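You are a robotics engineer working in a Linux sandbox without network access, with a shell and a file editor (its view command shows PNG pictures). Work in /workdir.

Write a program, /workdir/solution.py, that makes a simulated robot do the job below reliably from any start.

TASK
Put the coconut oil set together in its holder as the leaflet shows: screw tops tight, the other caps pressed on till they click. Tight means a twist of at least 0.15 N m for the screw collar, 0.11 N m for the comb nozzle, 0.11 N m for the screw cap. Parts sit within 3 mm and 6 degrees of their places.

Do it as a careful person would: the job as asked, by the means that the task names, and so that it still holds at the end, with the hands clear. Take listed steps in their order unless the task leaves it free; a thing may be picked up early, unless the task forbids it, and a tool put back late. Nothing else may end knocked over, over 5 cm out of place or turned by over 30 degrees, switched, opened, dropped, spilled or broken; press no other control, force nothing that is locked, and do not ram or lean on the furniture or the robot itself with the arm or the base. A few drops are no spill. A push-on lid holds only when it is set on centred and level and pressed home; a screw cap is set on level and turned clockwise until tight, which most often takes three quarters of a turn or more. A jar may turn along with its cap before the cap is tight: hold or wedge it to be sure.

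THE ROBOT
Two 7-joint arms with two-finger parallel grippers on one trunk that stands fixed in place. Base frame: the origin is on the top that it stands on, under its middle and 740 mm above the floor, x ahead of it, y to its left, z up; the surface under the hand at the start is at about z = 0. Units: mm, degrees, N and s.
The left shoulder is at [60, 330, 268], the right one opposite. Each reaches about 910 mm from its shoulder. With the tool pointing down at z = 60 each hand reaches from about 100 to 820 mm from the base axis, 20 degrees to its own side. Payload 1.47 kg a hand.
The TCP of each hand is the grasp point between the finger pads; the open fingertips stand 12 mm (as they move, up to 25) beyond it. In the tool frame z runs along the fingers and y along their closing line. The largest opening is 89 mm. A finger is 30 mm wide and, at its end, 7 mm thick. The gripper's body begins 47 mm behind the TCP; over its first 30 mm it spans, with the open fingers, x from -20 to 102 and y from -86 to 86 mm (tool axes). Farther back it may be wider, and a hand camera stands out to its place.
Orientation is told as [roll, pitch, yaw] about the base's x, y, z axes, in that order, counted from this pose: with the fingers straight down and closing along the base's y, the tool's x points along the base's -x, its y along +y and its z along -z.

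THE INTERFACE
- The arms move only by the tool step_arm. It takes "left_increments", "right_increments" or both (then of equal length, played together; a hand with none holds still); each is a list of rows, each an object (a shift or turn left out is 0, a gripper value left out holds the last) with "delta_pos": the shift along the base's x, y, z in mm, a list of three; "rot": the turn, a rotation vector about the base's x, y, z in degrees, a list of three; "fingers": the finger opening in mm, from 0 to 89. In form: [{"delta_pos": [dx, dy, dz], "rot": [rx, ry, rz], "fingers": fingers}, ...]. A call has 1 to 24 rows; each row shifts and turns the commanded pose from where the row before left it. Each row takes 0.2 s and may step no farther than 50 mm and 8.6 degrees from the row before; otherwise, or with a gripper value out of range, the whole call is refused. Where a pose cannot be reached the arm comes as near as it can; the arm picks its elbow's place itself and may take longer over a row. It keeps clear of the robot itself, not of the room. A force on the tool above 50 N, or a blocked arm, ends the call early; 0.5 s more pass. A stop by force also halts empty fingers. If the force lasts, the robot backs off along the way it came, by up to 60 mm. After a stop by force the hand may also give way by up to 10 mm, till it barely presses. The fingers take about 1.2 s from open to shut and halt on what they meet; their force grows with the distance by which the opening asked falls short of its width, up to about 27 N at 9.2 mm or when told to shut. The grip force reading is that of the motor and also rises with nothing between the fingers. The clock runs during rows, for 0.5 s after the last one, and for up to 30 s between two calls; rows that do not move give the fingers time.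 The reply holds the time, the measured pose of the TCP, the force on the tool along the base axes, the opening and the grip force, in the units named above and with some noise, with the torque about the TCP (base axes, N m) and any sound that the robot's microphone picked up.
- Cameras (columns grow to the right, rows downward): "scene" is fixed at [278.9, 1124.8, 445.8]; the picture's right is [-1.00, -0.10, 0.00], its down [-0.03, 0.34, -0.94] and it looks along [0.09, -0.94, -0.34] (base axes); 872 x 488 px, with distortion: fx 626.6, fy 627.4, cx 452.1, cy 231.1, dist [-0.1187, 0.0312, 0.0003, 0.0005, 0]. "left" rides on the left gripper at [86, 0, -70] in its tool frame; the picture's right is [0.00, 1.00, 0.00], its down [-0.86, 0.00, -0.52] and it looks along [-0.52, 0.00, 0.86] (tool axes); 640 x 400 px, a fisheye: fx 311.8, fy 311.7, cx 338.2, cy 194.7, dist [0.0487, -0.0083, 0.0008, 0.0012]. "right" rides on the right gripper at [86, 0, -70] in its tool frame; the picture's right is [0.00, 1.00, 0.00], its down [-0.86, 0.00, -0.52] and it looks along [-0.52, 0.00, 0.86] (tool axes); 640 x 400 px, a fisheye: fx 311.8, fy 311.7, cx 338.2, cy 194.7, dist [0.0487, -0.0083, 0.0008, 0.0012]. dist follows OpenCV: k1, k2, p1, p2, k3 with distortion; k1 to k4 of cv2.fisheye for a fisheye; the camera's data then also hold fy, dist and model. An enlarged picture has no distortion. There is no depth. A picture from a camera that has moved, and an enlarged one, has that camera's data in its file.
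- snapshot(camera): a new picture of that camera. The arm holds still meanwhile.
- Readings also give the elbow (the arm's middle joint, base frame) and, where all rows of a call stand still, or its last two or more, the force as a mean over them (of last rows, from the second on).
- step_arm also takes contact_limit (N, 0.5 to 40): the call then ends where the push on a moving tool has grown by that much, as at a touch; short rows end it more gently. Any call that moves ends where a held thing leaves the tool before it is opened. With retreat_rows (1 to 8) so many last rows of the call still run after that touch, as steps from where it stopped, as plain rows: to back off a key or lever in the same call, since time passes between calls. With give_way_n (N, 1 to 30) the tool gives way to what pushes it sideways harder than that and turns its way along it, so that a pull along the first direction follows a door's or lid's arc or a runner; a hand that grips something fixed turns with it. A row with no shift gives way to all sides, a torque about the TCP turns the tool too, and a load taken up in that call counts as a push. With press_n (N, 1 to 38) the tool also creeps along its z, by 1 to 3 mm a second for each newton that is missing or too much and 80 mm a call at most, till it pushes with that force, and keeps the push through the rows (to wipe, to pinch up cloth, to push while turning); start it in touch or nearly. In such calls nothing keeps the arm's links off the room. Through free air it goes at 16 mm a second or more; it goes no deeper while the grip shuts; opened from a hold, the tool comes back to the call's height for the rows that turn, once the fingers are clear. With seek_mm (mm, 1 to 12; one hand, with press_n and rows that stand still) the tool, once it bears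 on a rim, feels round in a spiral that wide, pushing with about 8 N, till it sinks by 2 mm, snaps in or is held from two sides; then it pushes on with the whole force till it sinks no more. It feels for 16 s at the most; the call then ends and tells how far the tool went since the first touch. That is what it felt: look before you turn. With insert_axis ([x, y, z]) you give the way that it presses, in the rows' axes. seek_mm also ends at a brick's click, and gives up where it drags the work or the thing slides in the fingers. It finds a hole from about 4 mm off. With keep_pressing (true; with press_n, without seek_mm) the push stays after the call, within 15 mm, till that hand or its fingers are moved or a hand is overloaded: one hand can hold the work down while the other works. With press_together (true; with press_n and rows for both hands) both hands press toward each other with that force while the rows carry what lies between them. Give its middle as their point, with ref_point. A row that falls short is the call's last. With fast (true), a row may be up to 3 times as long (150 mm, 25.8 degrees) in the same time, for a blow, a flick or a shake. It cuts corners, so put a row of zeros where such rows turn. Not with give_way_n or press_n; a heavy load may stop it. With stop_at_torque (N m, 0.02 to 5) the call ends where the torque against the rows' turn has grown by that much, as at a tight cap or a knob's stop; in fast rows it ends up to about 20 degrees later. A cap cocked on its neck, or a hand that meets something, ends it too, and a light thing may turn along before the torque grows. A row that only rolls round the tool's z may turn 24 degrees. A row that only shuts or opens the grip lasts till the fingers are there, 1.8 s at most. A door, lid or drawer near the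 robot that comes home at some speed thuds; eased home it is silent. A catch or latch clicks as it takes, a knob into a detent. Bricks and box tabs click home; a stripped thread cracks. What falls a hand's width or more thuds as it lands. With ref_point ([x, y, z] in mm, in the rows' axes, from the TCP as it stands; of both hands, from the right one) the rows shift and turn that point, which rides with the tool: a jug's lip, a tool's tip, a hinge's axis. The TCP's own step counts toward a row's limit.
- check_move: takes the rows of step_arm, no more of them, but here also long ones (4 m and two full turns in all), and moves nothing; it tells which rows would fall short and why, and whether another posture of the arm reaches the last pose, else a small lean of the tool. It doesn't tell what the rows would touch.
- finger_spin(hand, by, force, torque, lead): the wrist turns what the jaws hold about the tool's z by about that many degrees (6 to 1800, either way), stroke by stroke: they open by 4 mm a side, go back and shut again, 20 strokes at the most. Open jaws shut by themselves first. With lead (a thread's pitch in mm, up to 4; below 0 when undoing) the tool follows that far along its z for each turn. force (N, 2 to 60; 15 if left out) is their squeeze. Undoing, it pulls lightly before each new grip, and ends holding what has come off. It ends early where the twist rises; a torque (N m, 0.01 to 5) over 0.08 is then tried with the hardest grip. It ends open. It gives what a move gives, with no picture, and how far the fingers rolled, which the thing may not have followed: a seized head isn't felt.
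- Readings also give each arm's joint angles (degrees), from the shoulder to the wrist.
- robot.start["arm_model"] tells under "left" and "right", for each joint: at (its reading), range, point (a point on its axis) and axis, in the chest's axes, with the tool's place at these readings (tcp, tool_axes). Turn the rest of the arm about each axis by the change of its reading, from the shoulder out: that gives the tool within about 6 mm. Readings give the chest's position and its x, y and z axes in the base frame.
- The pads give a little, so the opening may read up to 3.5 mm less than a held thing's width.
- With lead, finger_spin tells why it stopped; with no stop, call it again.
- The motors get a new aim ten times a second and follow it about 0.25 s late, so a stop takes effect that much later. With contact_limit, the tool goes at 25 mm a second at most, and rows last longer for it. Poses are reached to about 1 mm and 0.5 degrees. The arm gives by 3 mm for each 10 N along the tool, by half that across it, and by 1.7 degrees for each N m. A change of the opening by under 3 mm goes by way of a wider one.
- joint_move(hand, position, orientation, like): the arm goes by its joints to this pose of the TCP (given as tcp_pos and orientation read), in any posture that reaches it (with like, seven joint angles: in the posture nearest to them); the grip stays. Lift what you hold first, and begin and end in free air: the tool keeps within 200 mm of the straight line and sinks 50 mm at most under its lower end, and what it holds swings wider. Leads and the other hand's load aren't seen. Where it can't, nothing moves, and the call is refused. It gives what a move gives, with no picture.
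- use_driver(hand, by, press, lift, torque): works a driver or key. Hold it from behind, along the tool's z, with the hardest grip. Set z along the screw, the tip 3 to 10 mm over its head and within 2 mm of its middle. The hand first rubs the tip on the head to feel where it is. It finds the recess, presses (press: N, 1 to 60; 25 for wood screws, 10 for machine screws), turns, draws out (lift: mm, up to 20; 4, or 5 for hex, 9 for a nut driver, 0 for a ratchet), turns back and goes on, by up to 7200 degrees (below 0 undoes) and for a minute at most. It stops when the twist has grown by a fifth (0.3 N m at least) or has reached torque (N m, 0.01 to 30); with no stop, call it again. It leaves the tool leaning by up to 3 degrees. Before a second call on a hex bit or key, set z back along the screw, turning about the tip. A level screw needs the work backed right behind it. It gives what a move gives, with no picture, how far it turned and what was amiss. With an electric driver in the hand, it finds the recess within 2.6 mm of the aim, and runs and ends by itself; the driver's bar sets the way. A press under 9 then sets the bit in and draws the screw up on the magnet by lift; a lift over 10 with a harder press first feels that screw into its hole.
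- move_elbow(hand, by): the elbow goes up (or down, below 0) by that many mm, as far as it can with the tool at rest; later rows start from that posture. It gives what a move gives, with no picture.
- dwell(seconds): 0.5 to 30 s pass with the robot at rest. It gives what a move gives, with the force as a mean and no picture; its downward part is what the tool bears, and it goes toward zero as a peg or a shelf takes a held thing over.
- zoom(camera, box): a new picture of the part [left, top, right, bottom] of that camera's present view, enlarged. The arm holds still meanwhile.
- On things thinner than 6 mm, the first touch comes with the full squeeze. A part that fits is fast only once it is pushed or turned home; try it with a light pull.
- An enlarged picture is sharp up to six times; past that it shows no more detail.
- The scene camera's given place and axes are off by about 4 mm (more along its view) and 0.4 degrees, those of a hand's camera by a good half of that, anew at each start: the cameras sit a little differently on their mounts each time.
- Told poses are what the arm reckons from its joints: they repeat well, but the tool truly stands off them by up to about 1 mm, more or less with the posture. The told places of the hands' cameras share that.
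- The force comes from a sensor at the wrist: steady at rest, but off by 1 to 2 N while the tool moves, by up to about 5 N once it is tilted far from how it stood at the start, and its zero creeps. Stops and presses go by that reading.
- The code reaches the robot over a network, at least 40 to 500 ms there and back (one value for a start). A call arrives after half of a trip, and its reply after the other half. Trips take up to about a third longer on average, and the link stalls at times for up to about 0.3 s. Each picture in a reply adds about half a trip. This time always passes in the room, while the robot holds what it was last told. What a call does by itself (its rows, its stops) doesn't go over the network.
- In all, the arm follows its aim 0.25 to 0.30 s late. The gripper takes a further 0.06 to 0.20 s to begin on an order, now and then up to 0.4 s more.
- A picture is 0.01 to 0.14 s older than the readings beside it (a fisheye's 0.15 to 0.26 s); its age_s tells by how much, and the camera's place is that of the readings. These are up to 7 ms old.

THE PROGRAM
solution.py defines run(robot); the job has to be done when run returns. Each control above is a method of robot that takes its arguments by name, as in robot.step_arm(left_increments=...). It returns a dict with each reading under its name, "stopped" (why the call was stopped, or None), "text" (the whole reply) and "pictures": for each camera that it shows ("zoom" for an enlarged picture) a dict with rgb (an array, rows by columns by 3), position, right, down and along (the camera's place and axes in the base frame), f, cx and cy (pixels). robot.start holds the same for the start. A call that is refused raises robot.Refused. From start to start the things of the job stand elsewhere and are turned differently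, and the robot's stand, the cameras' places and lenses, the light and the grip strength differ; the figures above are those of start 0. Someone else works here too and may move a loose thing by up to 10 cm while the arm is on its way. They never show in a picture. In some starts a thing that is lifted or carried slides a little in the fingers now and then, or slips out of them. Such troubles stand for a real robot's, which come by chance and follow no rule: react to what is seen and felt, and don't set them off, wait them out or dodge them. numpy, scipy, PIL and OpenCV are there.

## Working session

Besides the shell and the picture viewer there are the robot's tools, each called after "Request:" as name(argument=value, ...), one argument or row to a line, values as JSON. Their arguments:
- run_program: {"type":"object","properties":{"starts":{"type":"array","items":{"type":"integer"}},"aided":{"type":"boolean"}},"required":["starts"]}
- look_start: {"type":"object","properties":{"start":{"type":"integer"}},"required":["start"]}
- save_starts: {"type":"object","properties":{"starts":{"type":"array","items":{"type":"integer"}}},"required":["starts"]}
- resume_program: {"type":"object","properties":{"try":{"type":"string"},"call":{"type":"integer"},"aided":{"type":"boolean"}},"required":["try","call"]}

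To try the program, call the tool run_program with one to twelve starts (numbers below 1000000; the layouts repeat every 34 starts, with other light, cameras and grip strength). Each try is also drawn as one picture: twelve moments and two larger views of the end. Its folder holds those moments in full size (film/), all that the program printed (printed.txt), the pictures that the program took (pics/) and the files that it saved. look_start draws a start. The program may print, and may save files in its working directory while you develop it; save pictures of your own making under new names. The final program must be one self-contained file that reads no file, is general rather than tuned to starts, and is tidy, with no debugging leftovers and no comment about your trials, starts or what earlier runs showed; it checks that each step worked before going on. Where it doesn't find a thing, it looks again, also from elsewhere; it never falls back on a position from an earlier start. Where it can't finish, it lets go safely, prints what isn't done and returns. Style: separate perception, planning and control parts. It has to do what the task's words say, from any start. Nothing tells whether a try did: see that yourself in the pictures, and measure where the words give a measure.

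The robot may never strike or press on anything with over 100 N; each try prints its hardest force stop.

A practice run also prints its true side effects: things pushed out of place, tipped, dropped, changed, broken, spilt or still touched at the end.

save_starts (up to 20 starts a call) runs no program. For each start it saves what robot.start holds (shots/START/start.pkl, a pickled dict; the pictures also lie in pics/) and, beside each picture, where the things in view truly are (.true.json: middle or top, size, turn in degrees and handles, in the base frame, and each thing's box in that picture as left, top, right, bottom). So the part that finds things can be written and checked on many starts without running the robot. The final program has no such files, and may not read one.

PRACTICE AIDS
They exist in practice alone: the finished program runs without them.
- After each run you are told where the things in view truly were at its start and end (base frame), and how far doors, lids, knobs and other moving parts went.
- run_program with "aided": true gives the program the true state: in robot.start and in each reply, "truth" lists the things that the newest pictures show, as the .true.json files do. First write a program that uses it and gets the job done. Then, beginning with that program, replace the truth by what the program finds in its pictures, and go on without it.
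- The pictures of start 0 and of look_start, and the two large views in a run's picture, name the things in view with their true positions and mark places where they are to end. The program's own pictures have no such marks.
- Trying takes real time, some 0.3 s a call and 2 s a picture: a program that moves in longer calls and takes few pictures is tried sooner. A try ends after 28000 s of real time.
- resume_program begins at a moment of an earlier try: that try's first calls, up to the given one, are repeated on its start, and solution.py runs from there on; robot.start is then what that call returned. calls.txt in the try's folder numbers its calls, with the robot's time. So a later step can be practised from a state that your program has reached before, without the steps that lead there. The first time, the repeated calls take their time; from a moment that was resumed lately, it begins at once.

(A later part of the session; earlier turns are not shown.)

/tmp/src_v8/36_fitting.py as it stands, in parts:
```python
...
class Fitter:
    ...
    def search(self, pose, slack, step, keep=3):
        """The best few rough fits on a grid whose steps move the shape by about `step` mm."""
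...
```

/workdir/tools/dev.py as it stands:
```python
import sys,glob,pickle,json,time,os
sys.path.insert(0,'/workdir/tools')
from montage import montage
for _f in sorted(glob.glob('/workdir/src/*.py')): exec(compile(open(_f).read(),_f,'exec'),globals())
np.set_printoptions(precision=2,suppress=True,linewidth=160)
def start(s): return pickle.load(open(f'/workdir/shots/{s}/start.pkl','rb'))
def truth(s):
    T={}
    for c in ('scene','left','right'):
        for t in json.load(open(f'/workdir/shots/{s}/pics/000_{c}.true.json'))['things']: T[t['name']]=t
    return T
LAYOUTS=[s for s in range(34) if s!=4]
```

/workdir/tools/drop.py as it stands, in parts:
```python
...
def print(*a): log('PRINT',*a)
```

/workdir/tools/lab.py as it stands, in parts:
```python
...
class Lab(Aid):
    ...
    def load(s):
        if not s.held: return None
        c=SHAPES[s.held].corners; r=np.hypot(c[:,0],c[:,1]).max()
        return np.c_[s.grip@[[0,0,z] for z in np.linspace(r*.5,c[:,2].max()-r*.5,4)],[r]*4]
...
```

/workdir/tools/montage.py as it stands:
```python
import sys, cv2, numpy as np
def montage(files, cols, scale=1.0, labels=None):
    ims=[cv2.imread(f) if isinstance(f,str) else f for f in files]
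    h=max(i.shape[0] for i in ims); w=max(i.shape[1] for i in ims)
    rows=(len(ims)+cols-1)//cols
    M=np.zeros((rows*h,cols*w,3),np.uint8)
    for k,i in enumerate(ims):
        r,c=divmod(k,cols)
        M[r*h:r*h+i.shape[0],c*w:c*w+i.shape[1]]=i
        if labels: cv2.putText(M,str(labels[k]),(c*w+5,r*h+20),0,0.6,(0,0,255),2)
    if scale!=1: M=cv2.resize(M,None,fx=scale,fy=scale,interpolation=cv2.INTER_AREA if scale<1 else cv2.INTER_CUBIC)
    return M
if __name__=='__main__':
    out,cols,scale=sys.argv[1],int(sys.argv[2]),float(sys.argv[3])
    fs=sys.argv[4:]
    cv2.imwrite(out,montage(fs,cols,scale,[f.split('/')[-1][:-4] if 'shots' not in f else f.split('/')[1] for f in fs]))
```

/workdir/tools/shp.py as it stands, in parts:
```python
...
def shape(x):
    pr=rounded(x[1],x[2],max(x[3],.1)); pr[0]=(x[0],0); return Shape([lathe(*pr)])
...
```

Request:
run_program(
  starts=[527,528,529,530,531,532,533,534,535,536,537],
)

```text
start 527: the program ran to its end; ended at 590 s after 351 calls; force stops 0; side effects: none; picture: runs/056_start527/film.png
truly, at the start (base frame, mm): marble bottle holder middle [407.0, 183.0, 16.0], turned 178.0 degrees; brown square bottle middle [229.0, 251.0, 44.0], turned 6.0 degrees; white square bottle middle [519.0, 401.0, 49.0], turned 46.0 degrees; blue square bottle middle [578.0, 301.0, 36.0], turned 89.0 degrees; pump middle [160.0, -31.0, 50.0], turned -135.0 degrees; screw collar middle [329.0, -7.0, 10.0], turned 140.0 degrees; pump button middle [100.0, 53.0, 8.0], turned -90.0 degrees; pump hood middle [-11.0, 113.0, 17.0], turned -173.0 degrees; comb nozzle middle [633.0, 231.0, 36.0], turned -91.0 degrees; tip cap middle [407.0, 458.0, 8.0], turned -178.0 degrees; roller ball insert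 middle [167.0, 223.0, 10.0], turned 73.0 degrees; screw cap middle [89.0, 133.0, 15.0], turned -106.0 degrees; leaflet middle [491.0, -72.0, 133.0], turned -137.0 degrees
truly, at the end (base frame, mm): marble bottle holder middle [407.0, 183.0, 16.0], turned 178.0 degrees; brown square bottle middle [489.0, 180.0, 52.0], turned -3.0 degrees; white square bottle middle [407.0, 183.0, 57.0], turned -3.0 degrees; blue square bottle middle [329.0, 186.0, 44.0], turned 87.0 degrees; pump middle [489.0, 180.0, 79.0], turned -179.0 degrees; screw collar middle [489.0, 180.0, 95.0], turned -167.0 degrees; pump button middle [489.0, 180.0, 122.0], turned -3.0 degrees; pump hood middle [489.0, 180.0, 117.0], turned 151.0 degrees; comb nozzle middle [409.0, 179.0, 131.0], turned -58.0 degrees; tip cap middle [407.0, 183.0, 165.0], turned 146.0 degrees; roller ball insert middle [329.0, 186.0, 84.0], turned 115.0 degrees; screw cap middle [329.0, 186.0, 83.0], turned 26.0 degrees; leaflet middle [491.0, -72.0, 133.0], turned -137.0 degrees
brown bottle: in place
white bottle: in place
blue bottle: in place
pump: in place
roller ball insert: clicked home
screw cap: tight with 0.18 N m
screw collar: tight with 0.35 N m
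comb nozzle: tight with 0.19 N m
tip cap: clicked home
pump button: clicked home
pump hood: clicked home
The set is put together.

start 528: the program ran to its end; ended at 682 s after 371 calls; force stops 0; side effects: none; picture: runs/056_start528/film.png
truly, at the start (base frame, mm): marble bottle holder middle [290.0, -334.0, 16.0], turned 52.0 degrees; brown square bottle middle [142.0, -1.0, 44.0], turned -168.0 degrees; white square bottle middle [54.0, 146.0, 49.0], turned -178.0 degrees; blue square bottle middle [327.0, -140.0, 36.0], turned -142.0 degrees; pump middle [526.0, -335.0, 50.0], turned -45.0 degrees; screw collar middle [445.0, -341.0, 10.0], turned -172.0 degrees; pump button middle [433.0, -233.0, 8.0], turned 103.0 degrees; pump hood middle [530.0, -212.0, 17.0], turned 106.0 degrees; comb nozzle middle [172.0, -186.0, 36.0], turned -152.0 degrees; tip cap middle [379.0, -199.0, 8.0], turned 83.0 degrees; roller ball insert middle [388.0, -504.0, 10.0], turned -99.0 degrees; screw cap middle [319.0, -474.0, 15.0], turned -60.0 degrees; leaflet middle [572.0, -13.0, 133.0], turned -50.0 degrees
truly, at the end (base frame, mm): marble bottle holder middle [290.0, -334.0, 16.0], turned 51.0 degrees; brown square bottle middle [239.0, -398.0, 52.0], turned 140.0 degrees; white square bottle middle [291.0, -334.0, 57.0], turned 141.0 degrees; blue square bottle middle [339.0, -273.0, 44.0], turned -130.0 degrees; pump middle [239.0, -398.0, 79.0], turned -142.0 degrees; screw collar middle [239.0, -398.0, 95.0], turned -44.0 degrees; pump button middle [239.0, -398.0, 122.0], turned 66.0 degrees; pump hood middle [239.0, -398.0, 117.0], turned 128.0 degrees; comb nozzle middle [290.0, -338.0, 131.0], turned -105.0 degrees; tip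 cap middle [291.0, -334.0, 165.0], turned 37.0 degrees; roller ball insert middle [339.0, -273.0, 84.0], turned -84.0 degrees; screw cap middle [339.0, -273.0, 83.0], turned 125.0 degrees; leaflet middle [572.0, -13.0, 133.0], turned -50.0 degrees
brown bottle: in place
white bottle: in place
blue bottle: in place
pump: it slipped out of the fingers
pump: it is not where it was
pump: in place
roller ball insert: clicked home
screw cap: tight with 0.18 N m
screw collar: tight with 0.24 N m
comb nozzle: tight with 0.19 N m
tip cap: clicked home
pump button: clicked home
pump hood: clicked home
The set is put together.

start 529: the program ran to its end; ended at 700 s after 423 calls; force stops 0; side effects: none; picture: runs/056_start529/film.png
truly, at the start (base frame, mm): marble bottle holder middle [325.0, -240.0, 16.0], turned -45.0 degrees; brown square bottle middle [375.0, -155.0, 44.0], turned 148.0 degrees; white square bottle middle [132.0, 133.0, 49.0], turned 1.0 degrees; blue square bottle middle [283.0, 16.0, 36.0], turned -115.0 degrees; pump middle [526.0, -335.0, 50.0], turned -45.0 degrees; screw collar middle [232.0, -389.0, 10.0], turned 140.0 degrees; pump button middle [431.0, -113.0, 8.0], turned 96.0 degrees; pump hood middle [523.0, -559.0, 17.0], turned -30.0 degrees; comb nozzle middle [116.0, -11.0, 36.0], turned -115.0 degrees; tip cap middle [171.0, -70.0, 8.0], turned 90.0 degrees; roller ball insert middle [444.0, -416.0, 10.0], turned -122.0 degrees; screw cap middle [451.0, -218.0, 15.0], turned -50.0 degrees; leaflet middle [569.0, -42.0, 133.0], turned -40.0 degrees
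truly, at the end (base frame, mm): marble bottle holder middle [325.0, -240.0, 16.0], turned -45.0 degrees; brown square bottle middle [267.0, -183.0, 52.0], turned 134.0 degrees; white square bottle middle [325.0, -240.0, 57.0], turned -46.0 degrees; blue square bottle middle [381.0, -296.0, 44.0], turned -136.0 degrees; pump middle [267.0, -183.0, 79.0], turned -122.0 degrees; screw collar middle [267.0, -183.0, 95.0], turned -27.0 degrees; pump button middle [267.0, -183.0, 122.0], turned 157.0 degrees; pump hood middle [267.0, -183.0, 117.0], turned 8.0 degrees; comb nozzle middle [329.0, -242.0, 131.0], turned -24.0 degrees; tip cap middle [325.0, -240.0, 165.0], turned 54.0 degrees; roller ball insert middle [381.0, -296.0, 84.0], turned -169.0 degrees; screw cap middle [381.0, -296.0, 83.0], turned 84.0 degrees; leaflet middle [569.0, -42.0, 133.0], turned -40.0 degrees
brown bottle: in place
white bottle: in place
blue bottle: in place
pump: in place
roller ball insert: it is not where it was
roller ball insert: clicked home
screw cap: tight with 0.17 N m
screw collar: tight with 0.30 N m
comb nozzle: tight with 0.18 N m
tip cap: clicked home
pump button: clicked home
pump hood: clicked home
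The set is put together.

start 530: the program ran to its end; ended at 520 s after 317 calls; force stops 0; side effects: none; picture: runs/056_start530/film.png
truly, at the start (base frame, mm): marble bottle holder middle [278.0, -142.0, 16.0], turned -116.0 degrees; brown square bottle middle [104.0, 71.0, 44.0], turned 129.0 degrees; white square bottle middle [191.0, -32.0, 49.0], turned -140.0 degrees; blue square bottle middle [214.0, 115.0, 36.0], turned -37.0 degrees; pump middle [526.0, -335.0, 50.0], turned -45.0 degrees; screw collar middle [409.0, -262.0, 10.0], turned 170.0 degrees; pump button middle [561.0, -508.0, 8.0], turned -79.0 degrees; pump hood middle [498.0, -404.0, 17.0], turned 69.0 degrees; comb nozzle middle [403.0, -328.0, 36.0], turned 129.0 degrees; tip cap middle [100.0, -28.0, 8.0], turned 77.0 degrees; roller ball insert middle [452.0, -307.0, 10.0], turned 86.0 degrees; screw cap middle [339.0, -456.0, 15.0], turned 178.0 degrees; leaflet middle [550.0, -20.0, 133.0], turned -54.0 degrees
truly, at the end (base frame, mm): marble bottle holder middle [278.0, -142.0, 16.0], turned -116.0 degrees; brown square bottle middle [315.0, -69.0, 52.0], turned 153.0 degrees; white square bottle middle [278.0, -142.0, 57.0], turned -117.0 degrees; blue square bottle middle [243.0, -212.0, 44.0], turned -118.0 degrees; pump middle [315.0, -69.0, 79.0], turned -5.0 degrees; screw collar middle [315.0, -69.0, 95.0], turned -44.0 degrees; pump button middle [315.0, -69.0, 122.0], turned -16.0 degrees; pump hood middle [315.0, -69.0, 117.0], turned 73.0 degrees; comb nozzle middle [282.0, -142.0, 131.0], turned 1.0 degrees; tip cap middle [278.0, -142.0, 165.0], turned 87.0 degrees; roller ball insert middle [243.0, -212.0, 84.0], turned 104.0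 degrees; screw cap middle [243.0, -212.0, 83.0], turned 25.0 degrees; leaflet middle [550.0, -20.0, 133.0], turned -54.0 degrees
brown bottle: in place
white bottle: in place
blue bottle: in place
pump: in place
roller ball insert: clicked home
screw cap: tight with 0.17 N m
screw collar: tight with 0.28 N m
comb nozzle: tight with 0.19 N m
tip cap: clicked home
pump button: clicked home
pump hood: clicked home
The set is put together.

start 531: the program ran to its end; ended at 590 s after 324 calls; force stops 0; side effects: none; picture: runs/056_start531/film.png
truly, at the start (base frame, mm): marble bottle holder middle [241.0, -183.0, 16.0], turned 137.0 degrees; brown square bottle middle [271.0, -77.0, 44.0], turned 76.0 degrees; white square bottle middle [162.0, 72.0, 49.0], turned 148.0 degrees; blue square bottle middle [90.0, 79.0, 36.0], turned -132.0 degrees; pump middle [455.0, -264.0, 50.0], turned -45.0 degrees; screw collar middle [427.0, -173.0, 10.0], turned 117.0 degrees; pump button middle [294.0, -461.0, 8.0], turned 60.0 degrees; pump hood middle [403.0, -309.0, 17.0], turned -18.0 degrees; comb nozzle middle [216.0, 20.0, 36.0], turned -31.0 degrees; tip cap middle [322.0, -116.0, 8.0], turned -1.0 degrees; roller ball insert middle [331.0, -313.0, 10.0], turned -30.0 degrees; screw cap middle [556.0, -343.0, 15.0], turned 109.0 degrees; leaflet middle [524.0, -38.0, 133.0], turned -41.0 degrees
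truly, at the end (base frame, mm): marble bottle holder middle [241.0, -183.0, 16.0], turned 137.0 degrees; brown square bottle middle [301.0, -239.0, 52.0], turned 47.0 degrees; white square bottle middle [241.0, -183.0, 57.0], turned 136.0 degrees; blue square bottle middle [184.0, -129.0, 44.0], turned -44.0 degrees; pump middle [301.0, -239.0, 79.0], turned -49.0 degrees; screw collar middle [301.0, -239.0, 95.0], turned -50.0 degrees; pump button middle [301.0, -239.0, 122.0], turned 108.0 degrees; pump hood middle [301.0, -239.0, 117.0], turned -54.0 degrees; comb nozzle middle [242.0, -179.0, 131.0], turned 74.0 degrees; tip cap middle [241.0, -183.0, 165.0], turned 0.0 degrees; screw cap middle [184.0, -129.0, 83.0], turned -20.0 degrees; leaflet middle [524.0, -38.0, 133.0], turned -41.0 degrees
brown bottle: in place
white bottle: in place
blue bottle: in place
pump: in place
roller ball insert: clicked home
screw cap: tight with 0.17 N m
screw collar: it is not where it was
screw collar: tight with 0.27 N m
comb nozzle: tight with 0.17 N m
tip cap: clicked home
pump button: clicked home
pump hood: clicked home
The set is put together.

start 532: the program ran to its end; ended at 689 s after 399 calls; force stops 0; side effects: none; picture: runs/056_start532/film.png
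truly, at the start (base frame, mm): marble bottle holder middle [248.0, 318.0, 16.0], turned 54.0 degrees; brown square bottle middle [558.0, 513.0, 44.0], turned -153.0 degrees; white square bottle middle [429.0, 313.0, 49.0], turned 68.0 degrees; blue square bottle middle [382.0, 174.0, 36.0], turned 31.0 degrees; pump middle [231.0, 40.0, 50.0], turned -135.0 degrees; screw collar middle [114.0, 18.0, 10.0], turned -62.0 degrees; pump button middle [321.0, 233.0, 8.0], turned 82.0 degrees; pump hood middle [201.0, -156.0, 17.0], turned 31.0 degrees; comb nozzle middle [464.0, 364.0, 36.0], turned 161.0 degrees; tip cap middle [528.0, 280.0, 8.0], turned 94.0 degrees; roller ball insert middle [272.0, 139.0, 10.0], turned -175.0 degrees; screw cap middle [153.0, 137.0, 15.0], turned 92.0 degrees; leaflet middle [568.0, 65.0, 133.0], turned -135.0 degrees
truly, at the end (base frame, mm): marble bottle holder middle [248.0, 318.0, 16.0], turned 54.0 degrees; brown square bottle middle [200.0, 251.0, 52.0], turned -36.0 degrees; white square bottle middle [248.0, 318.0, 57.0], turned -126.0 degrees; blue square bottle middle [293.0, 381.0, 44.0], turned 143.0 degrees; pump middle [201.0, 252.0, 79.0], turned 165.0 degrees; screw collar middle [200.0, 251.0, 95.0], turned -27.0 degrees; pump button middle [201.0, 252.0, 122.0], turned 1.0 degrees; pump hood middle [200.0, 251.0, 117.0], turned 2.0 degrees; comb nozzle middle [252.0, 317.0, 131.0], turned -10.0 degrees; tip cap middle [248.0, 318.0, 165.0], turned 93.0 degrees; roller ball insert middle [293.0, 381.0, 84.0], turned -108.0 degrees; screw cap middle [293.0, 381.0, 83.0], turned -116.0 degrees; leaflet middle [568.0, 65.0, 133.0], turned -135.0 degrees
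brown bottle: in place
white bottle: in place
blue bottle: in place
pump: in place
roller ball insert: clicked home
screw cap: tight with 0.18 N m
screw collar: tight with 0.25 N m
comb nozzle: tight with 0.19 N m
tip cap: clicked home
pump button: clicked home
pump hood: clicked home
The set is put together.

start 533: the program ran to its end; ended at 547 s after 325 calls; force stops 0; side effects: none; picture: runs/056_start533/film.png
truly, at the start (base frame, mm): marble bottle holder middle [218.0, 210.0, 16.0], turned -133.0 degrees; brown square bottle middle [337.0, 210.0, 44.0], turned -127.0 degrees; white square bottle middle [440.0, 211.0, 49.0], turned -172.0 degrees; blue square bottle middle [439.0, 520.0, 36.0], turned -114.0 degrees; pump middle [231.0, 40.0, 50.0], turned -135.0 degrees; screw collar middle [410.0, 320.0, 10.0], turned -122.0 degrees; pump button middle [291.0, 160.0, 8.0], turned -118.0 degrees; pump hood middle [393.0, 102.0, 17.0], turned -55.0 degrees; comb nozzle middle [560.0, 269.0, 36.0], turned -128.0 degrees; tip cap middle [492.0, 174.0, 8.0], turned 82.0 degrees; roller ball insert middle [241.0, 112.0, 10.0], turned 54.0 degrees; screw cap middle [387.0, 164.0, 15.0], turned -78.0 degrees; leaflet middle [633.0, 90.0, 133.0], turned -139.0 degrees
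truly, at the end (base frame, mm): marble bottle holder middle [218.0, 210.0, 16.0], turned -133.0 degrees; brown square bottle middle [273.0, 270.0, 52.0], turned 136.0 degrees; white square bottle middle [218.0, 209.0, 57.0], turned 137.0 degrees; blue square bottle middle [165.0, 153.0, 44.0], turned 136.0 degrees; pump middle [273.0, 270.0, 79.0], turned -96.0 degrees; screw collar middle [273.0, 270.0, 95.0], turned -16.0 degrees; pump button middle [273.0, 270.0, 122.0], turned -56.0 degrees; pump hood middle [273.0, 270.0, 117.0], turned -42.0 degrees; comb nozzle middle [219.0, 206.0, 131.0], turned -66.0 degrees; tip cap middle [218.0, 209.0, 165.0], turned 39.0 degrees; roller ball insert middle [165.0, 153.0, 84.0], turned 85.0 degrees; screw cap middle [165.0, 153.0, 83.0], turned 69.0 degrees; leaflet middle [633.0, 90.0, 133.0], turned -139.0 degrees
brown bottle: in place
white bottle: in place
blue bottle: in place
pump: in place
roller ball insert: clicked home
screw cap: tight with 0.17 N m
screw collar: tight with 0.41 N m
comb nozzle: tight with 0.17 N m
tip cap: clicked home
pump button: clicked home
pump hood: clicked home
The set is put together.

start 534: the program ran to its end; ended at 628 s after 331 calls; force stops 0; side effects: none; picture: runs/056_start534/film.png
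truly, at the start (base frame, mm): marble bottle holder middle [372.0, -275.0, 16.0], turned 44.0 degrees; brown square bottle middle [473.0, -404.0, 44.0], turned -98.0 degrees; white square bottle middle [296.0, -119.0, 49.0], turned 13.0 degrees; blue square bottle middle [174.0, -293.0, 36.0], turned 29.0 degrees; pump middle [526.0, -335.0, 50.0], turned -45.0 degrees; screw collar middle [289.0, -436.0, 10.0], turned 70.0 degrees; pump button middle [412.0, -418.0, 8.0], turned 132.0 degrees; pump hood middle [360.0, -491.0, 17.0], turned 68.0 degrees; comb nozzle middle [195.0, -103.0, 36.0], turned -78.0 degrees; tip cap middle [142.0, 32.0, 8.0], turned -96.0 degrees; roller ball insert middle [632.0, -443.0, 10.0], turned 129.0 degrees; screw cap middle [575.0, -578.0, 15.0], turned 144.0 degrees; leaflet middle [578.0, -42.0, 133.0], turned -55.0 degrees
truly, at the end (base frame, mm): marble bottle holder middle [372.0, -275.0, 16.0], turned 44.0 degrees; brown square bottle middle [313.0, -332.0, 52.0], turned 43.0 degrees; white square bottle middle [372.0, -275.0, 57.0], turned 43.0 degrees; blue square bottle middle [428.0, -221.0, 44.0], turned -47.0 degrees; pump middle [312.0, -332.0, 79.0], turned -73.0 degrees; screw collar middle [313.0, -332.0, 95.0], turned -73.0 degrees; pump hood middle [313.0, -332.0, 117.0], turned 102.0 degrees; comb nozzle middle [375.0, -277.0, 131.0], turned -30.0 degrees; tip cap middle [372.0, -275.0, 165.0], turned -156.0 degrees; screw cap middle [428.0, -221.0, 83.0], turned -29.0 degrees; leaflet middle [578.0, -42.0, 133.0], turned -55.0 degrees
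brown bottle: in place
white bottle: in place
blue bottle: in place
pump: in place
roller ball insert: clicked home
screw cap: tight with 0.17 N m
screw collar: tight with 0.35 N m
comb nozzle: tight with 0.18 N m
tip cap: it is not where it was
tip cap: clicked home
pump button: clicked home
pump hood: clicked home
The set is put together.

start 535: the program ran to its end; ended at 874 s after 464 calls; force stops 0; side effects: none; picture: runs/056_start535/film.png
truly, at the start (base frame, mm): marble bottle holder middle [128.0, -94.0, 16.0], turned -97.0 degrees; brown square bottle middle [162.0, 228.0, 44.0], turned -112.0 degrees; white square bottle middle [482.0, 315.0, 49.0], turned 16.0 degrees; blue square bottle middle [288.0, 221.0, 36.0], turned -9.0 degrees; pump middle [285.0, -259.0, 50.0], turned -90.0 degrees; screw collar middle [286.0, -473.0, 10.0], turned 12.0 degrees; pump button middle [354.0, -191.0, 8.0], turned -79.0 degrees; pump hood middle [17.0, -189.0, 17.0], turned -57.0 degrees; comb nozzle middle [276.0, 124.0, 36.0], turned -118.0 degrees; tip cap middle [227.0, 157.0, 8.0], turned -17.0 degrees; roller ball insert middle [241.0, -126.0, 10.0], turned -27.0 degrees; leaflet middle [504.0, -98.0, 133.0], turned -95.0 degrees
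truly, at the end (base frame, mm): marble bottle holder middle [128.0, -94.0, 16.0], turned -97.0 degrees; brown square bottle middle [138.0, -12.0, 52.0], turned -8.0 degrees; white square bottle middle [128.0, -94.0, 57.0], turned -97.0 degrees; blue square bottle middle [118.0, -171.0, 44.0], turned -9.0 degrees; screw collar middle [138.0, -12.0, 95.0], turned -113.0 degrees; pump hood middle [138.0, -12.0, 117.0], turned 69.0 degrees; comb nozzle middle [131.0, -92.0, 131.0], turned 24.0 degrees; tip cap middle [128.0, -94.0, 165.0], turned -14.0 degrees; screw cap middle [118.0, -171.0, 83.0], turned -132.0 degrees
brown bottle: it slipped out of the fingers
brown bottle: it slipped out of the fingers
brown bottle: in place
white bottle: in place
blue bottle: in place
pump: in place
roller ball insert: clicked home
screw cap: the right hand fell short of its aim
screw cap: the right hand fell short of its aim
screw cap: the right hand fell short of its aim
screw cap: the right hand fell short of its aim
screw cap: tight with 0.19 N m
screw collar: tight with 0.27 N m
comb nozzle: tight with 0.20 N m
tip cap: clicked home
pump button: clicked home
pump hood: clicked home
The set is put together.

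start 536: the program ran to its end; ended at 582 s after 354 calls; force stops 0; side effects: none; picture: runs/056_start536/film.png
truly, at the start (base frame, mm): marble bottle holder middle [370.0, -229.0, 16.0], turned 128.0 degrees; brown square bottle middle [174.0, -190.0, 44.0], turned -117.0 degrees; white square bottle middle [486.0, -142.0, 49.0], turned -3.0 degrees; blue square bottle middle [179.0, -78.0, 36.0], turned 61.0 degrees; pump middle [526.0, -335.0, 50.0], turned -45.0 degrees; screw collar middle [486.0, -417.0, 10.0], turned -113.0 degrees; pump button middle [442.0, -182.0, 8.0], turned 7.0 degrees; pump hood middle [357.0, -441.0, 17.0], turned -13.0 degrees; comb nozzle middle [176.0, 24.0, 36.0], turned 46.0 degrees; tip cap middle [218.0, -278.0, 8.0], turned 84.0 degrees; roller ball insert middle [656.0, -432.0, 10.0], turned 13.0 degrees; screw cap middle [321.0, -396.0, 15.0], turned 170.0 degrees; leaflet middle [569.0, -16.0, 133.0], turned -43.0 degrees
truly, at the end (base frame, mm): marble bottle holder middle [370.0, -229.0, 16.0], turned 128.0 degrees; brown square bottle middle [419.0, -294.0, 52.0], turned 128.0 degrees; white square bottle middle [370.0, -229.0, 57.0], turned 37.0 degrees; blue square bottle middle [322.0, -168.0, 44.0], turned 36.0 degrees; pump middle [419.0, -294.0, 79.0], turned -44.0 degrees; screw collar middle [419.0, -294.0, 95.0], turned 2.0 degrees; pump button middle [419.0, -294.0, 122.0], turned 15.0 degrees; pump hood middle [419.0, -294.0, 117.0], turned 20.0 degrees; comb nozzle middle [366.0, -228.0, 131.0], turned 156.0 degrees; tip cap middle [370.0, -229.0, 165.0], turned 135.0 degrees; roller ball insert middle [322.0, -168.0, 84.0], turned 64.0 degrees; screw cap middle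 [322.0, -168.0, 83.0], turned 33.0 degrees; leaflet middle [569.0, -16.0, 133.0], turned -43.0 degrees
brown bottle: in place
white bottle: in place
blue bottle: in place
pump: in place
roller ball insert: clicked home
screw cap: tight with 0.18 N m
screw collar: tight with 0.25 N m
comb nozzle: tight with 0.18 N m
tip cap: clicked home
pump button: clicked home
pump hood: it has slid in the fingers
pump hood: clicked home
The set is put together.

start 537: the program ran to its end; ended at 753 s after 403 calls; force stops 0; side effects: none; picture: runs/056_start537/film.png
truly, at the start (base frame, mm): marble bottle holder middle [349.0, 243.0, 16.0], turned -137.0 degrees; brown square bottle middle [258.0, 404.0, 44.0], turned -94.0 degrees; white square bottle middle [703.0, 301.0, 49.0], turned 34.0 degrees; blue square bottle middle [427.0, 202.0, 36.0], turned 4.0 degrees; pump middle [231.0, 40.0, 50.0], turned -135.0 degrees; screw collar middle [285.0, -88.0, 10.0], turned 63.0 degrees; pump hood middle [146.0, 175.0, 17.0], turned -150.0 degrees; comb nozzle middle [326.0, 107.0, 36.0], turned -55.0 degrees; tip cap middle [223.0, 327.0, 8.0], turned 85.0 degrees; roller ball insert middle [207.0, 220.0, 10.0], turned -167.0 degrees; screw cap middle [172.0, 79.0, 15.0], turned 12.0 degrees; leaflet middle [532.0, 106.0, 133.0], turned -134.0 degrees
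truly, at the end (base frame, mm): marble bottle holder middle [349.0, 243.0, 16.0], turned -137.0 degrees; brown square bottle middle [410.0, 298.0, 52.0], turned -137.0 degrees; white square bottle middle [349.0, 243.0, 57.0], turned 132.0 degrees; blue square bottle middle [292.0, 189.0, 44.0], turned -49.0 degrees; pump middle [410.0, 298.0, 79.0], turned -81.0 degrees; screw collar middle [410.0, 298.0, 95.0], turned -55.0 degrees; pump button middle [410.0, 298.0, 122.0], turned 54.0 degrees; pump hood middle [410.0, 298.0, 117.0], turned -150.0 degrees; comb nozzle middle [352.0, 244.0, 131.0], turned 14.0 degrees; tip cap middle [349.0, 243.0, 165.0], turned 23.0 degrees; roller ball insert middle [292.0, 189.0, 84.0], turned -50.0 degrees; screw cap middle [292.0, 189.0, 83.0], turned 168.0 degrees; leaflet middle [532.0, 106.0, 133.0], turned -134.0 degrees
brown bottle: in place
white bottle: in place
blue bottle: in place
pump: in place
roller ball insert: clicked home
screw cap: tight with 0.17 N m
screw collar: tight with 0.33 N m
comb nozzle: tight with 0.19 N m
tip cap: clicked home
pump button: clicked home
pump hood: clicked home
The set is put together.
```

```bash
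cd /workdir; ls view | head -40; ls runs | head -8; python3 - <<'EOF'
import json
d=json.load(open('/workdir/shots/0/pics/000_scene.true.json'))
print([k for k in d]); 
for t in d['things'][:4]: print(t)
EOF
```

```text
a.png
b.png
g_bro.png
g_pum.png
m1.png
m2.png
m3.png
003_start1
004_start1
005_start1
006_start1
007_start20
008_start1
009_start1
010_start1
['time_s', 'things']
{'name': 'marble bottle holder', 'centre': [350.0, 353.0, 16.0], 'size': [250.0, 80.0, 32.0], 'yaw': -78.0, 'tilt': 0, 'foot_top_z': [0.0, 32.0], 'box': [422, 286, 499, 395]}
{'name': 'brown square bottle', 'centre': [632.0, 436.0, 44.0], 'size': [42.0, 42.0, 88.0], 'yaw': -8.0, 'tilt': 0, 'foot_top_z': [0.0, 88.0], 'box': [212, 302, 262, 373]}
{'name': 'white square bottle', 'centre': [549.0, 400.0, 49.0], 'size': [36.0, 36.0, 98.0], 'yaw': -24.0, 'tilt': 0, 'foot_top_z': [0.0, 98.0], 'box': [285, 286, 326, 362]}
{'name': 'blue square bottle', 'centre': [715.0, 381.0, 36.0], 'size': [28.0, 28.0, 72.0], 'yaw': -52.0, 'tilt': 0, 'foot_top_z': [0.0, 72.0], 'box': [185, 293, 214, 346]}
```

```bash
cd /workdir; cat > /tmp/lf.py <<'EOF'
import sys; sys.path.insert(0,'/workdir/tools')
from dev import *
import glob, json
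# the sharpest wide view of the leaflet among the saved start pictures, rectified
best=[]
for s in LAYOUTS:
    T=truth(s)
    if 'leaflet' not in T: continue
    for c in ('scene','left','right'):
        for t in json.load(open(f'/workdir/shots/{s}/pics/000_{c}.true.json'))['things']:
            if t['name']=='leaflet':
                b=t['box']; W=872 if c=='scene' else 640; H=488 if c=='scene' else 400
                if b[0]>2 and b[1]>2 and b[2]<W-2 and b[3]<H-2: best.append(((b[2]-b[0])*(b[3]-b[1]),s,c,b))
print(sorted(best)[-6:])
EOF
python3 /tmp/lf.py; grep -l "zoom" runs/00[1-6]*/calls.txt | head; ls -S runs/003_start1/pics | head -20; ls runs/00[4-9]*/pics | grep zoom | head -20
```

```text
[(126295, 33, 'left', [246, 62, 623, 397]), (127804, 21, 'left', [219, 29, 575, 388]), (132096, 2, 'left', [234, 50, 618, 394]), (140178, 20, 'left', [211, 9, 594, 375]), (142128, 7, 'right', [38, 58, 461, 394]), (142500, 18, 'left', [212, 21, 592, 396])]
runs/003_start1/calls.txt
runs/005_start1/calls.txt
005_zoom.png
001_zoom.png
003_zoom.png
004_zoom.png
002_zoom.png
000_scene.png
009_zoom.png
007_zoom.png
008_zoom.png
006_zoom.png
000_left.png
010_right.png
000_right.png
000_scene.json
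000_left.json
010_right.json
000_right.json
002_zoom.json
008_zoom.json
003_zoom.json
002_zoom.json
002_zoom.png
003_zoom.json
003_zoom.png
009_zoom.json
009_zoom.png
011_zoom.json
011_zoom.png
014_zoom.json
014_zoom.png
018_zoom.json
018_zoom.png
021_zoom.json
021_zoom.png
024_zoom.json
024_zoom.png
027_zoom.json
027_zoom.png
```

```bash
cd /workdir; rm -f view/a.png; python3 - <<'EOF'
import cv2, numpy as np
ims=[cv2.imread(f'runs/003_start1/pics/00{k}_zoom.png') for k in (1,2,3,4,5)]
print([i.shape for i in ims])
ims=[cv2.resize(i,(int(i.shape[1]*600/i.shape[0]),600)) for i in ims]
W=max(sum(i.shape[1] for i in ims[:2]),sum(i.shape[1] for i in ims[3:5]))
rows=[np.hstack(ims[:2]),np.hstack(ims[3:5])]
rows=[np.pad(r,((0,0),(0,W-r.shape[1]),(0,0))) for r in rows]
cv2.imwrite('view/a.png',np.vstack(rows))
EOF
```

```text
[(487, 872, 3), (487, 872, 3), (487, 872, 3), (487, 872, 3), (487, 872, 3)]
```

View /workdir/view/a.png

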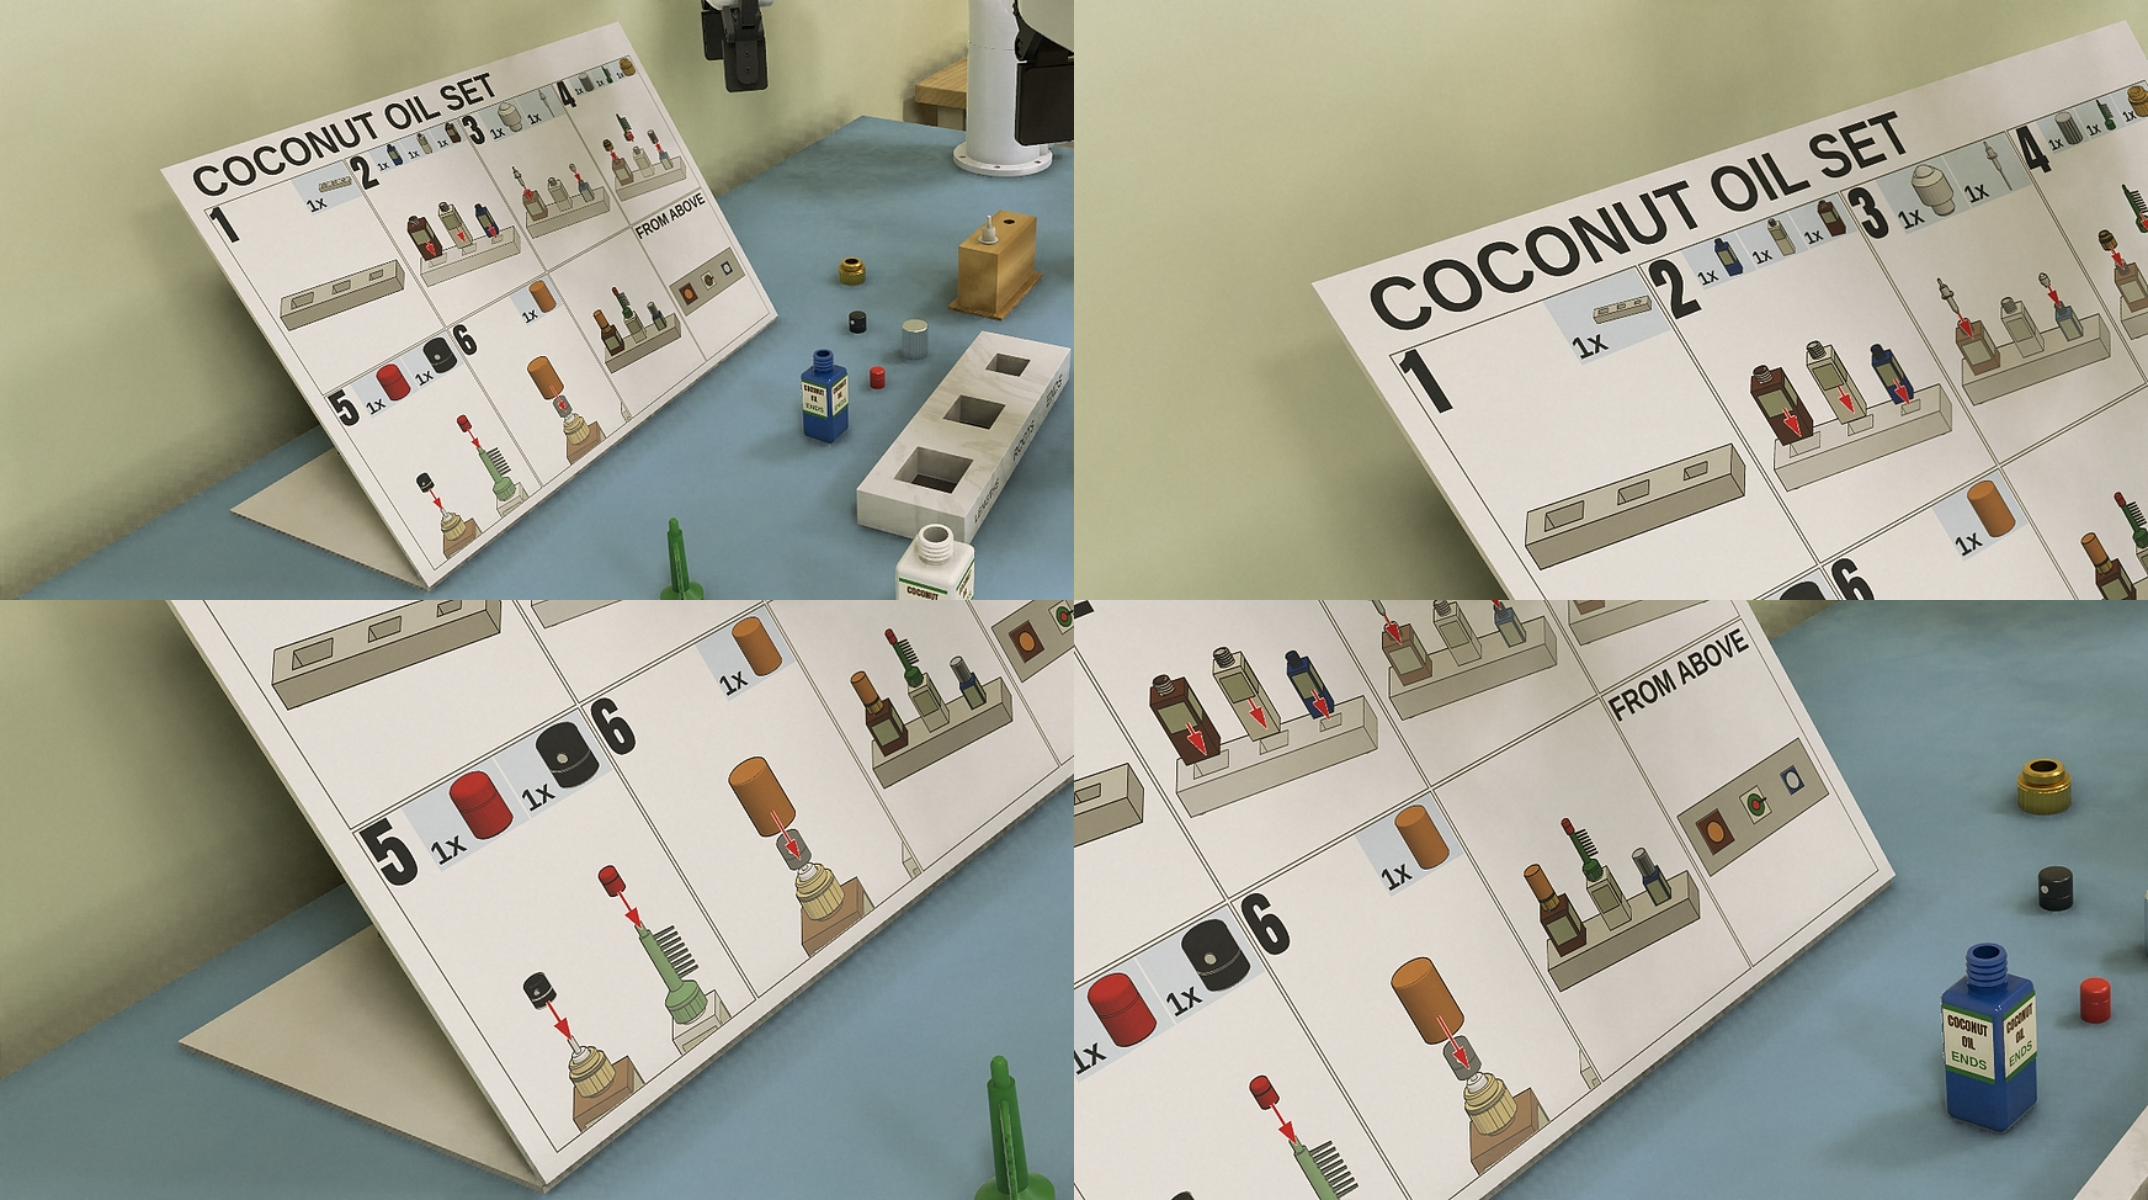

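```bash
cd /workdir; ls runs/056_start537; cat > /tmp/ny.py <<'EOF'
import glob,pickle,re,numpy as np
rows=[]
for f in sorted(glob.glob('/workdir/runs/*/data.pkl')):
    run=f.split('/')[-2]
    if not re.search('nozzle.*(tight|done)|put together',open(f.replace('data.pkl','printed.txt')).read()): continue
    fh=open(f,'rb'); T=None; first=None
    while True:
        try: d=pickle.load(fh)
        except Exception: break
        T=d.get('T') or T
        if T and 'nozzle' in T and 'white' in T and first is None and 130<T['nozzle']['centre'][2]<145 and np.linalg.norm(np.subtract(T['nozzle']['centre'],T['white']['centre'])[:2])<6: first=(T['nozzle']['yaw'],T['nozzle']['centre'][2])
    if T and 'nozzle' in T and abs(T['nozzle']['centre'][2]-131)<1.5:
        s=int(run.split('start')[1]); rows.append((s%34,s,run[:3],round((T['nozzle']['yaw']-T['white']['yaw'])%360),first and (round((T['nozzle']['yaw']-first[0])%360),first[1])))
for r in sorted(rows): print(r)
EOF
timeout 400 python3 /tmp/ny.py
```

```text
calls.txt
film
film.png
pics
printed.txt
solution.py
(0, 0, '024', 203, (0, 131.0))
(1, 35, '036', 255, (0, 131.0))
(2, 2, '024', 33, (0, 131.0))
(3, 3, '024', 355, (0, 131.0))
(5, 5, '024', 170, (0, 131.0))
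(6, 6, '024', 42, (0, 131.0))
(6, 40, '036', 36, (0, 131.0))
(7, 41, '036', 103, (0, 131.0))
(7, 41, '037', 104, (0, 131.0))
(9, 9, '027', 155, (0, 131.0))
(9, 43, '036', 157, (0, 131.0))
(10, 44, '036', 234, (359, 131.0))
(11, 11, '029', 122, (0, 131.0))
(11, 45, '036', 99, (0, 131.0))
(11, 45, '037', 131, (0, 131.0))
(11, 45, '039', 112, (0, 131.0))
(12, 46, '036', 28, (0, 131.0))
(13, 13, '027', 175, (0, 131.0))
(13, 47, '036', 175, (0, 131.0))
(13, 81, '040', 171, (0, 131.0))
(14, 14, '023', 191, (0, 131.0))
(14, 48, '037', 191, (0, 131.0))
(15, 15, '027', 62, (0, 131.0))
(15, 83, '040', 77, (99, 136.0))
(16, 16, '029', 139, (1, 131.0))
(16, 50, '037', 166, (0, 131.0))
(17, 17, '029', 301, (0, 131.0))
(18, 18, '027', 102, (0, 131.0))
(18, 52, '037', 105, (0, 131.0))
(19, 19, '029', 121, (0, 131.0))
(19, 53, '037', 299, (0, 131.0))
(20, 20, '029', 121, (0, 131.0))
(20, 54, '039', 121, (0, 131.0))
(21, 21, '029', 293, (0, 131.0))
(21, 55, '039', 301, (0, 131.0))
(22, 22, '027', 199, (0, 131.0))
(22, 56, '039', 28, (0, 131.0))
(23, 57, '039', 160, (0, 131.0))
(24, 58, '039', 294, (0, 131.0))
(25, 25, '029', 139, (0, 131.0))
(25, 93, '040', 137, (0, 131.0))
(26, 60, '039', 129, (0, 131.0))
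(27, 61, '039', 149, (0, 131.0))
(27, 95, '040', 153, (0, 131.0))
(28, 62, '040', 13, (0, 131.0))
(29, 63, '040', 296, (0, 131.0))
(30, 64, '040', 66, (0, 131.0))
(31, 65, '040', 26, (0, 131.0))
(32, 66, '040', 204, (0, 131.0))
```

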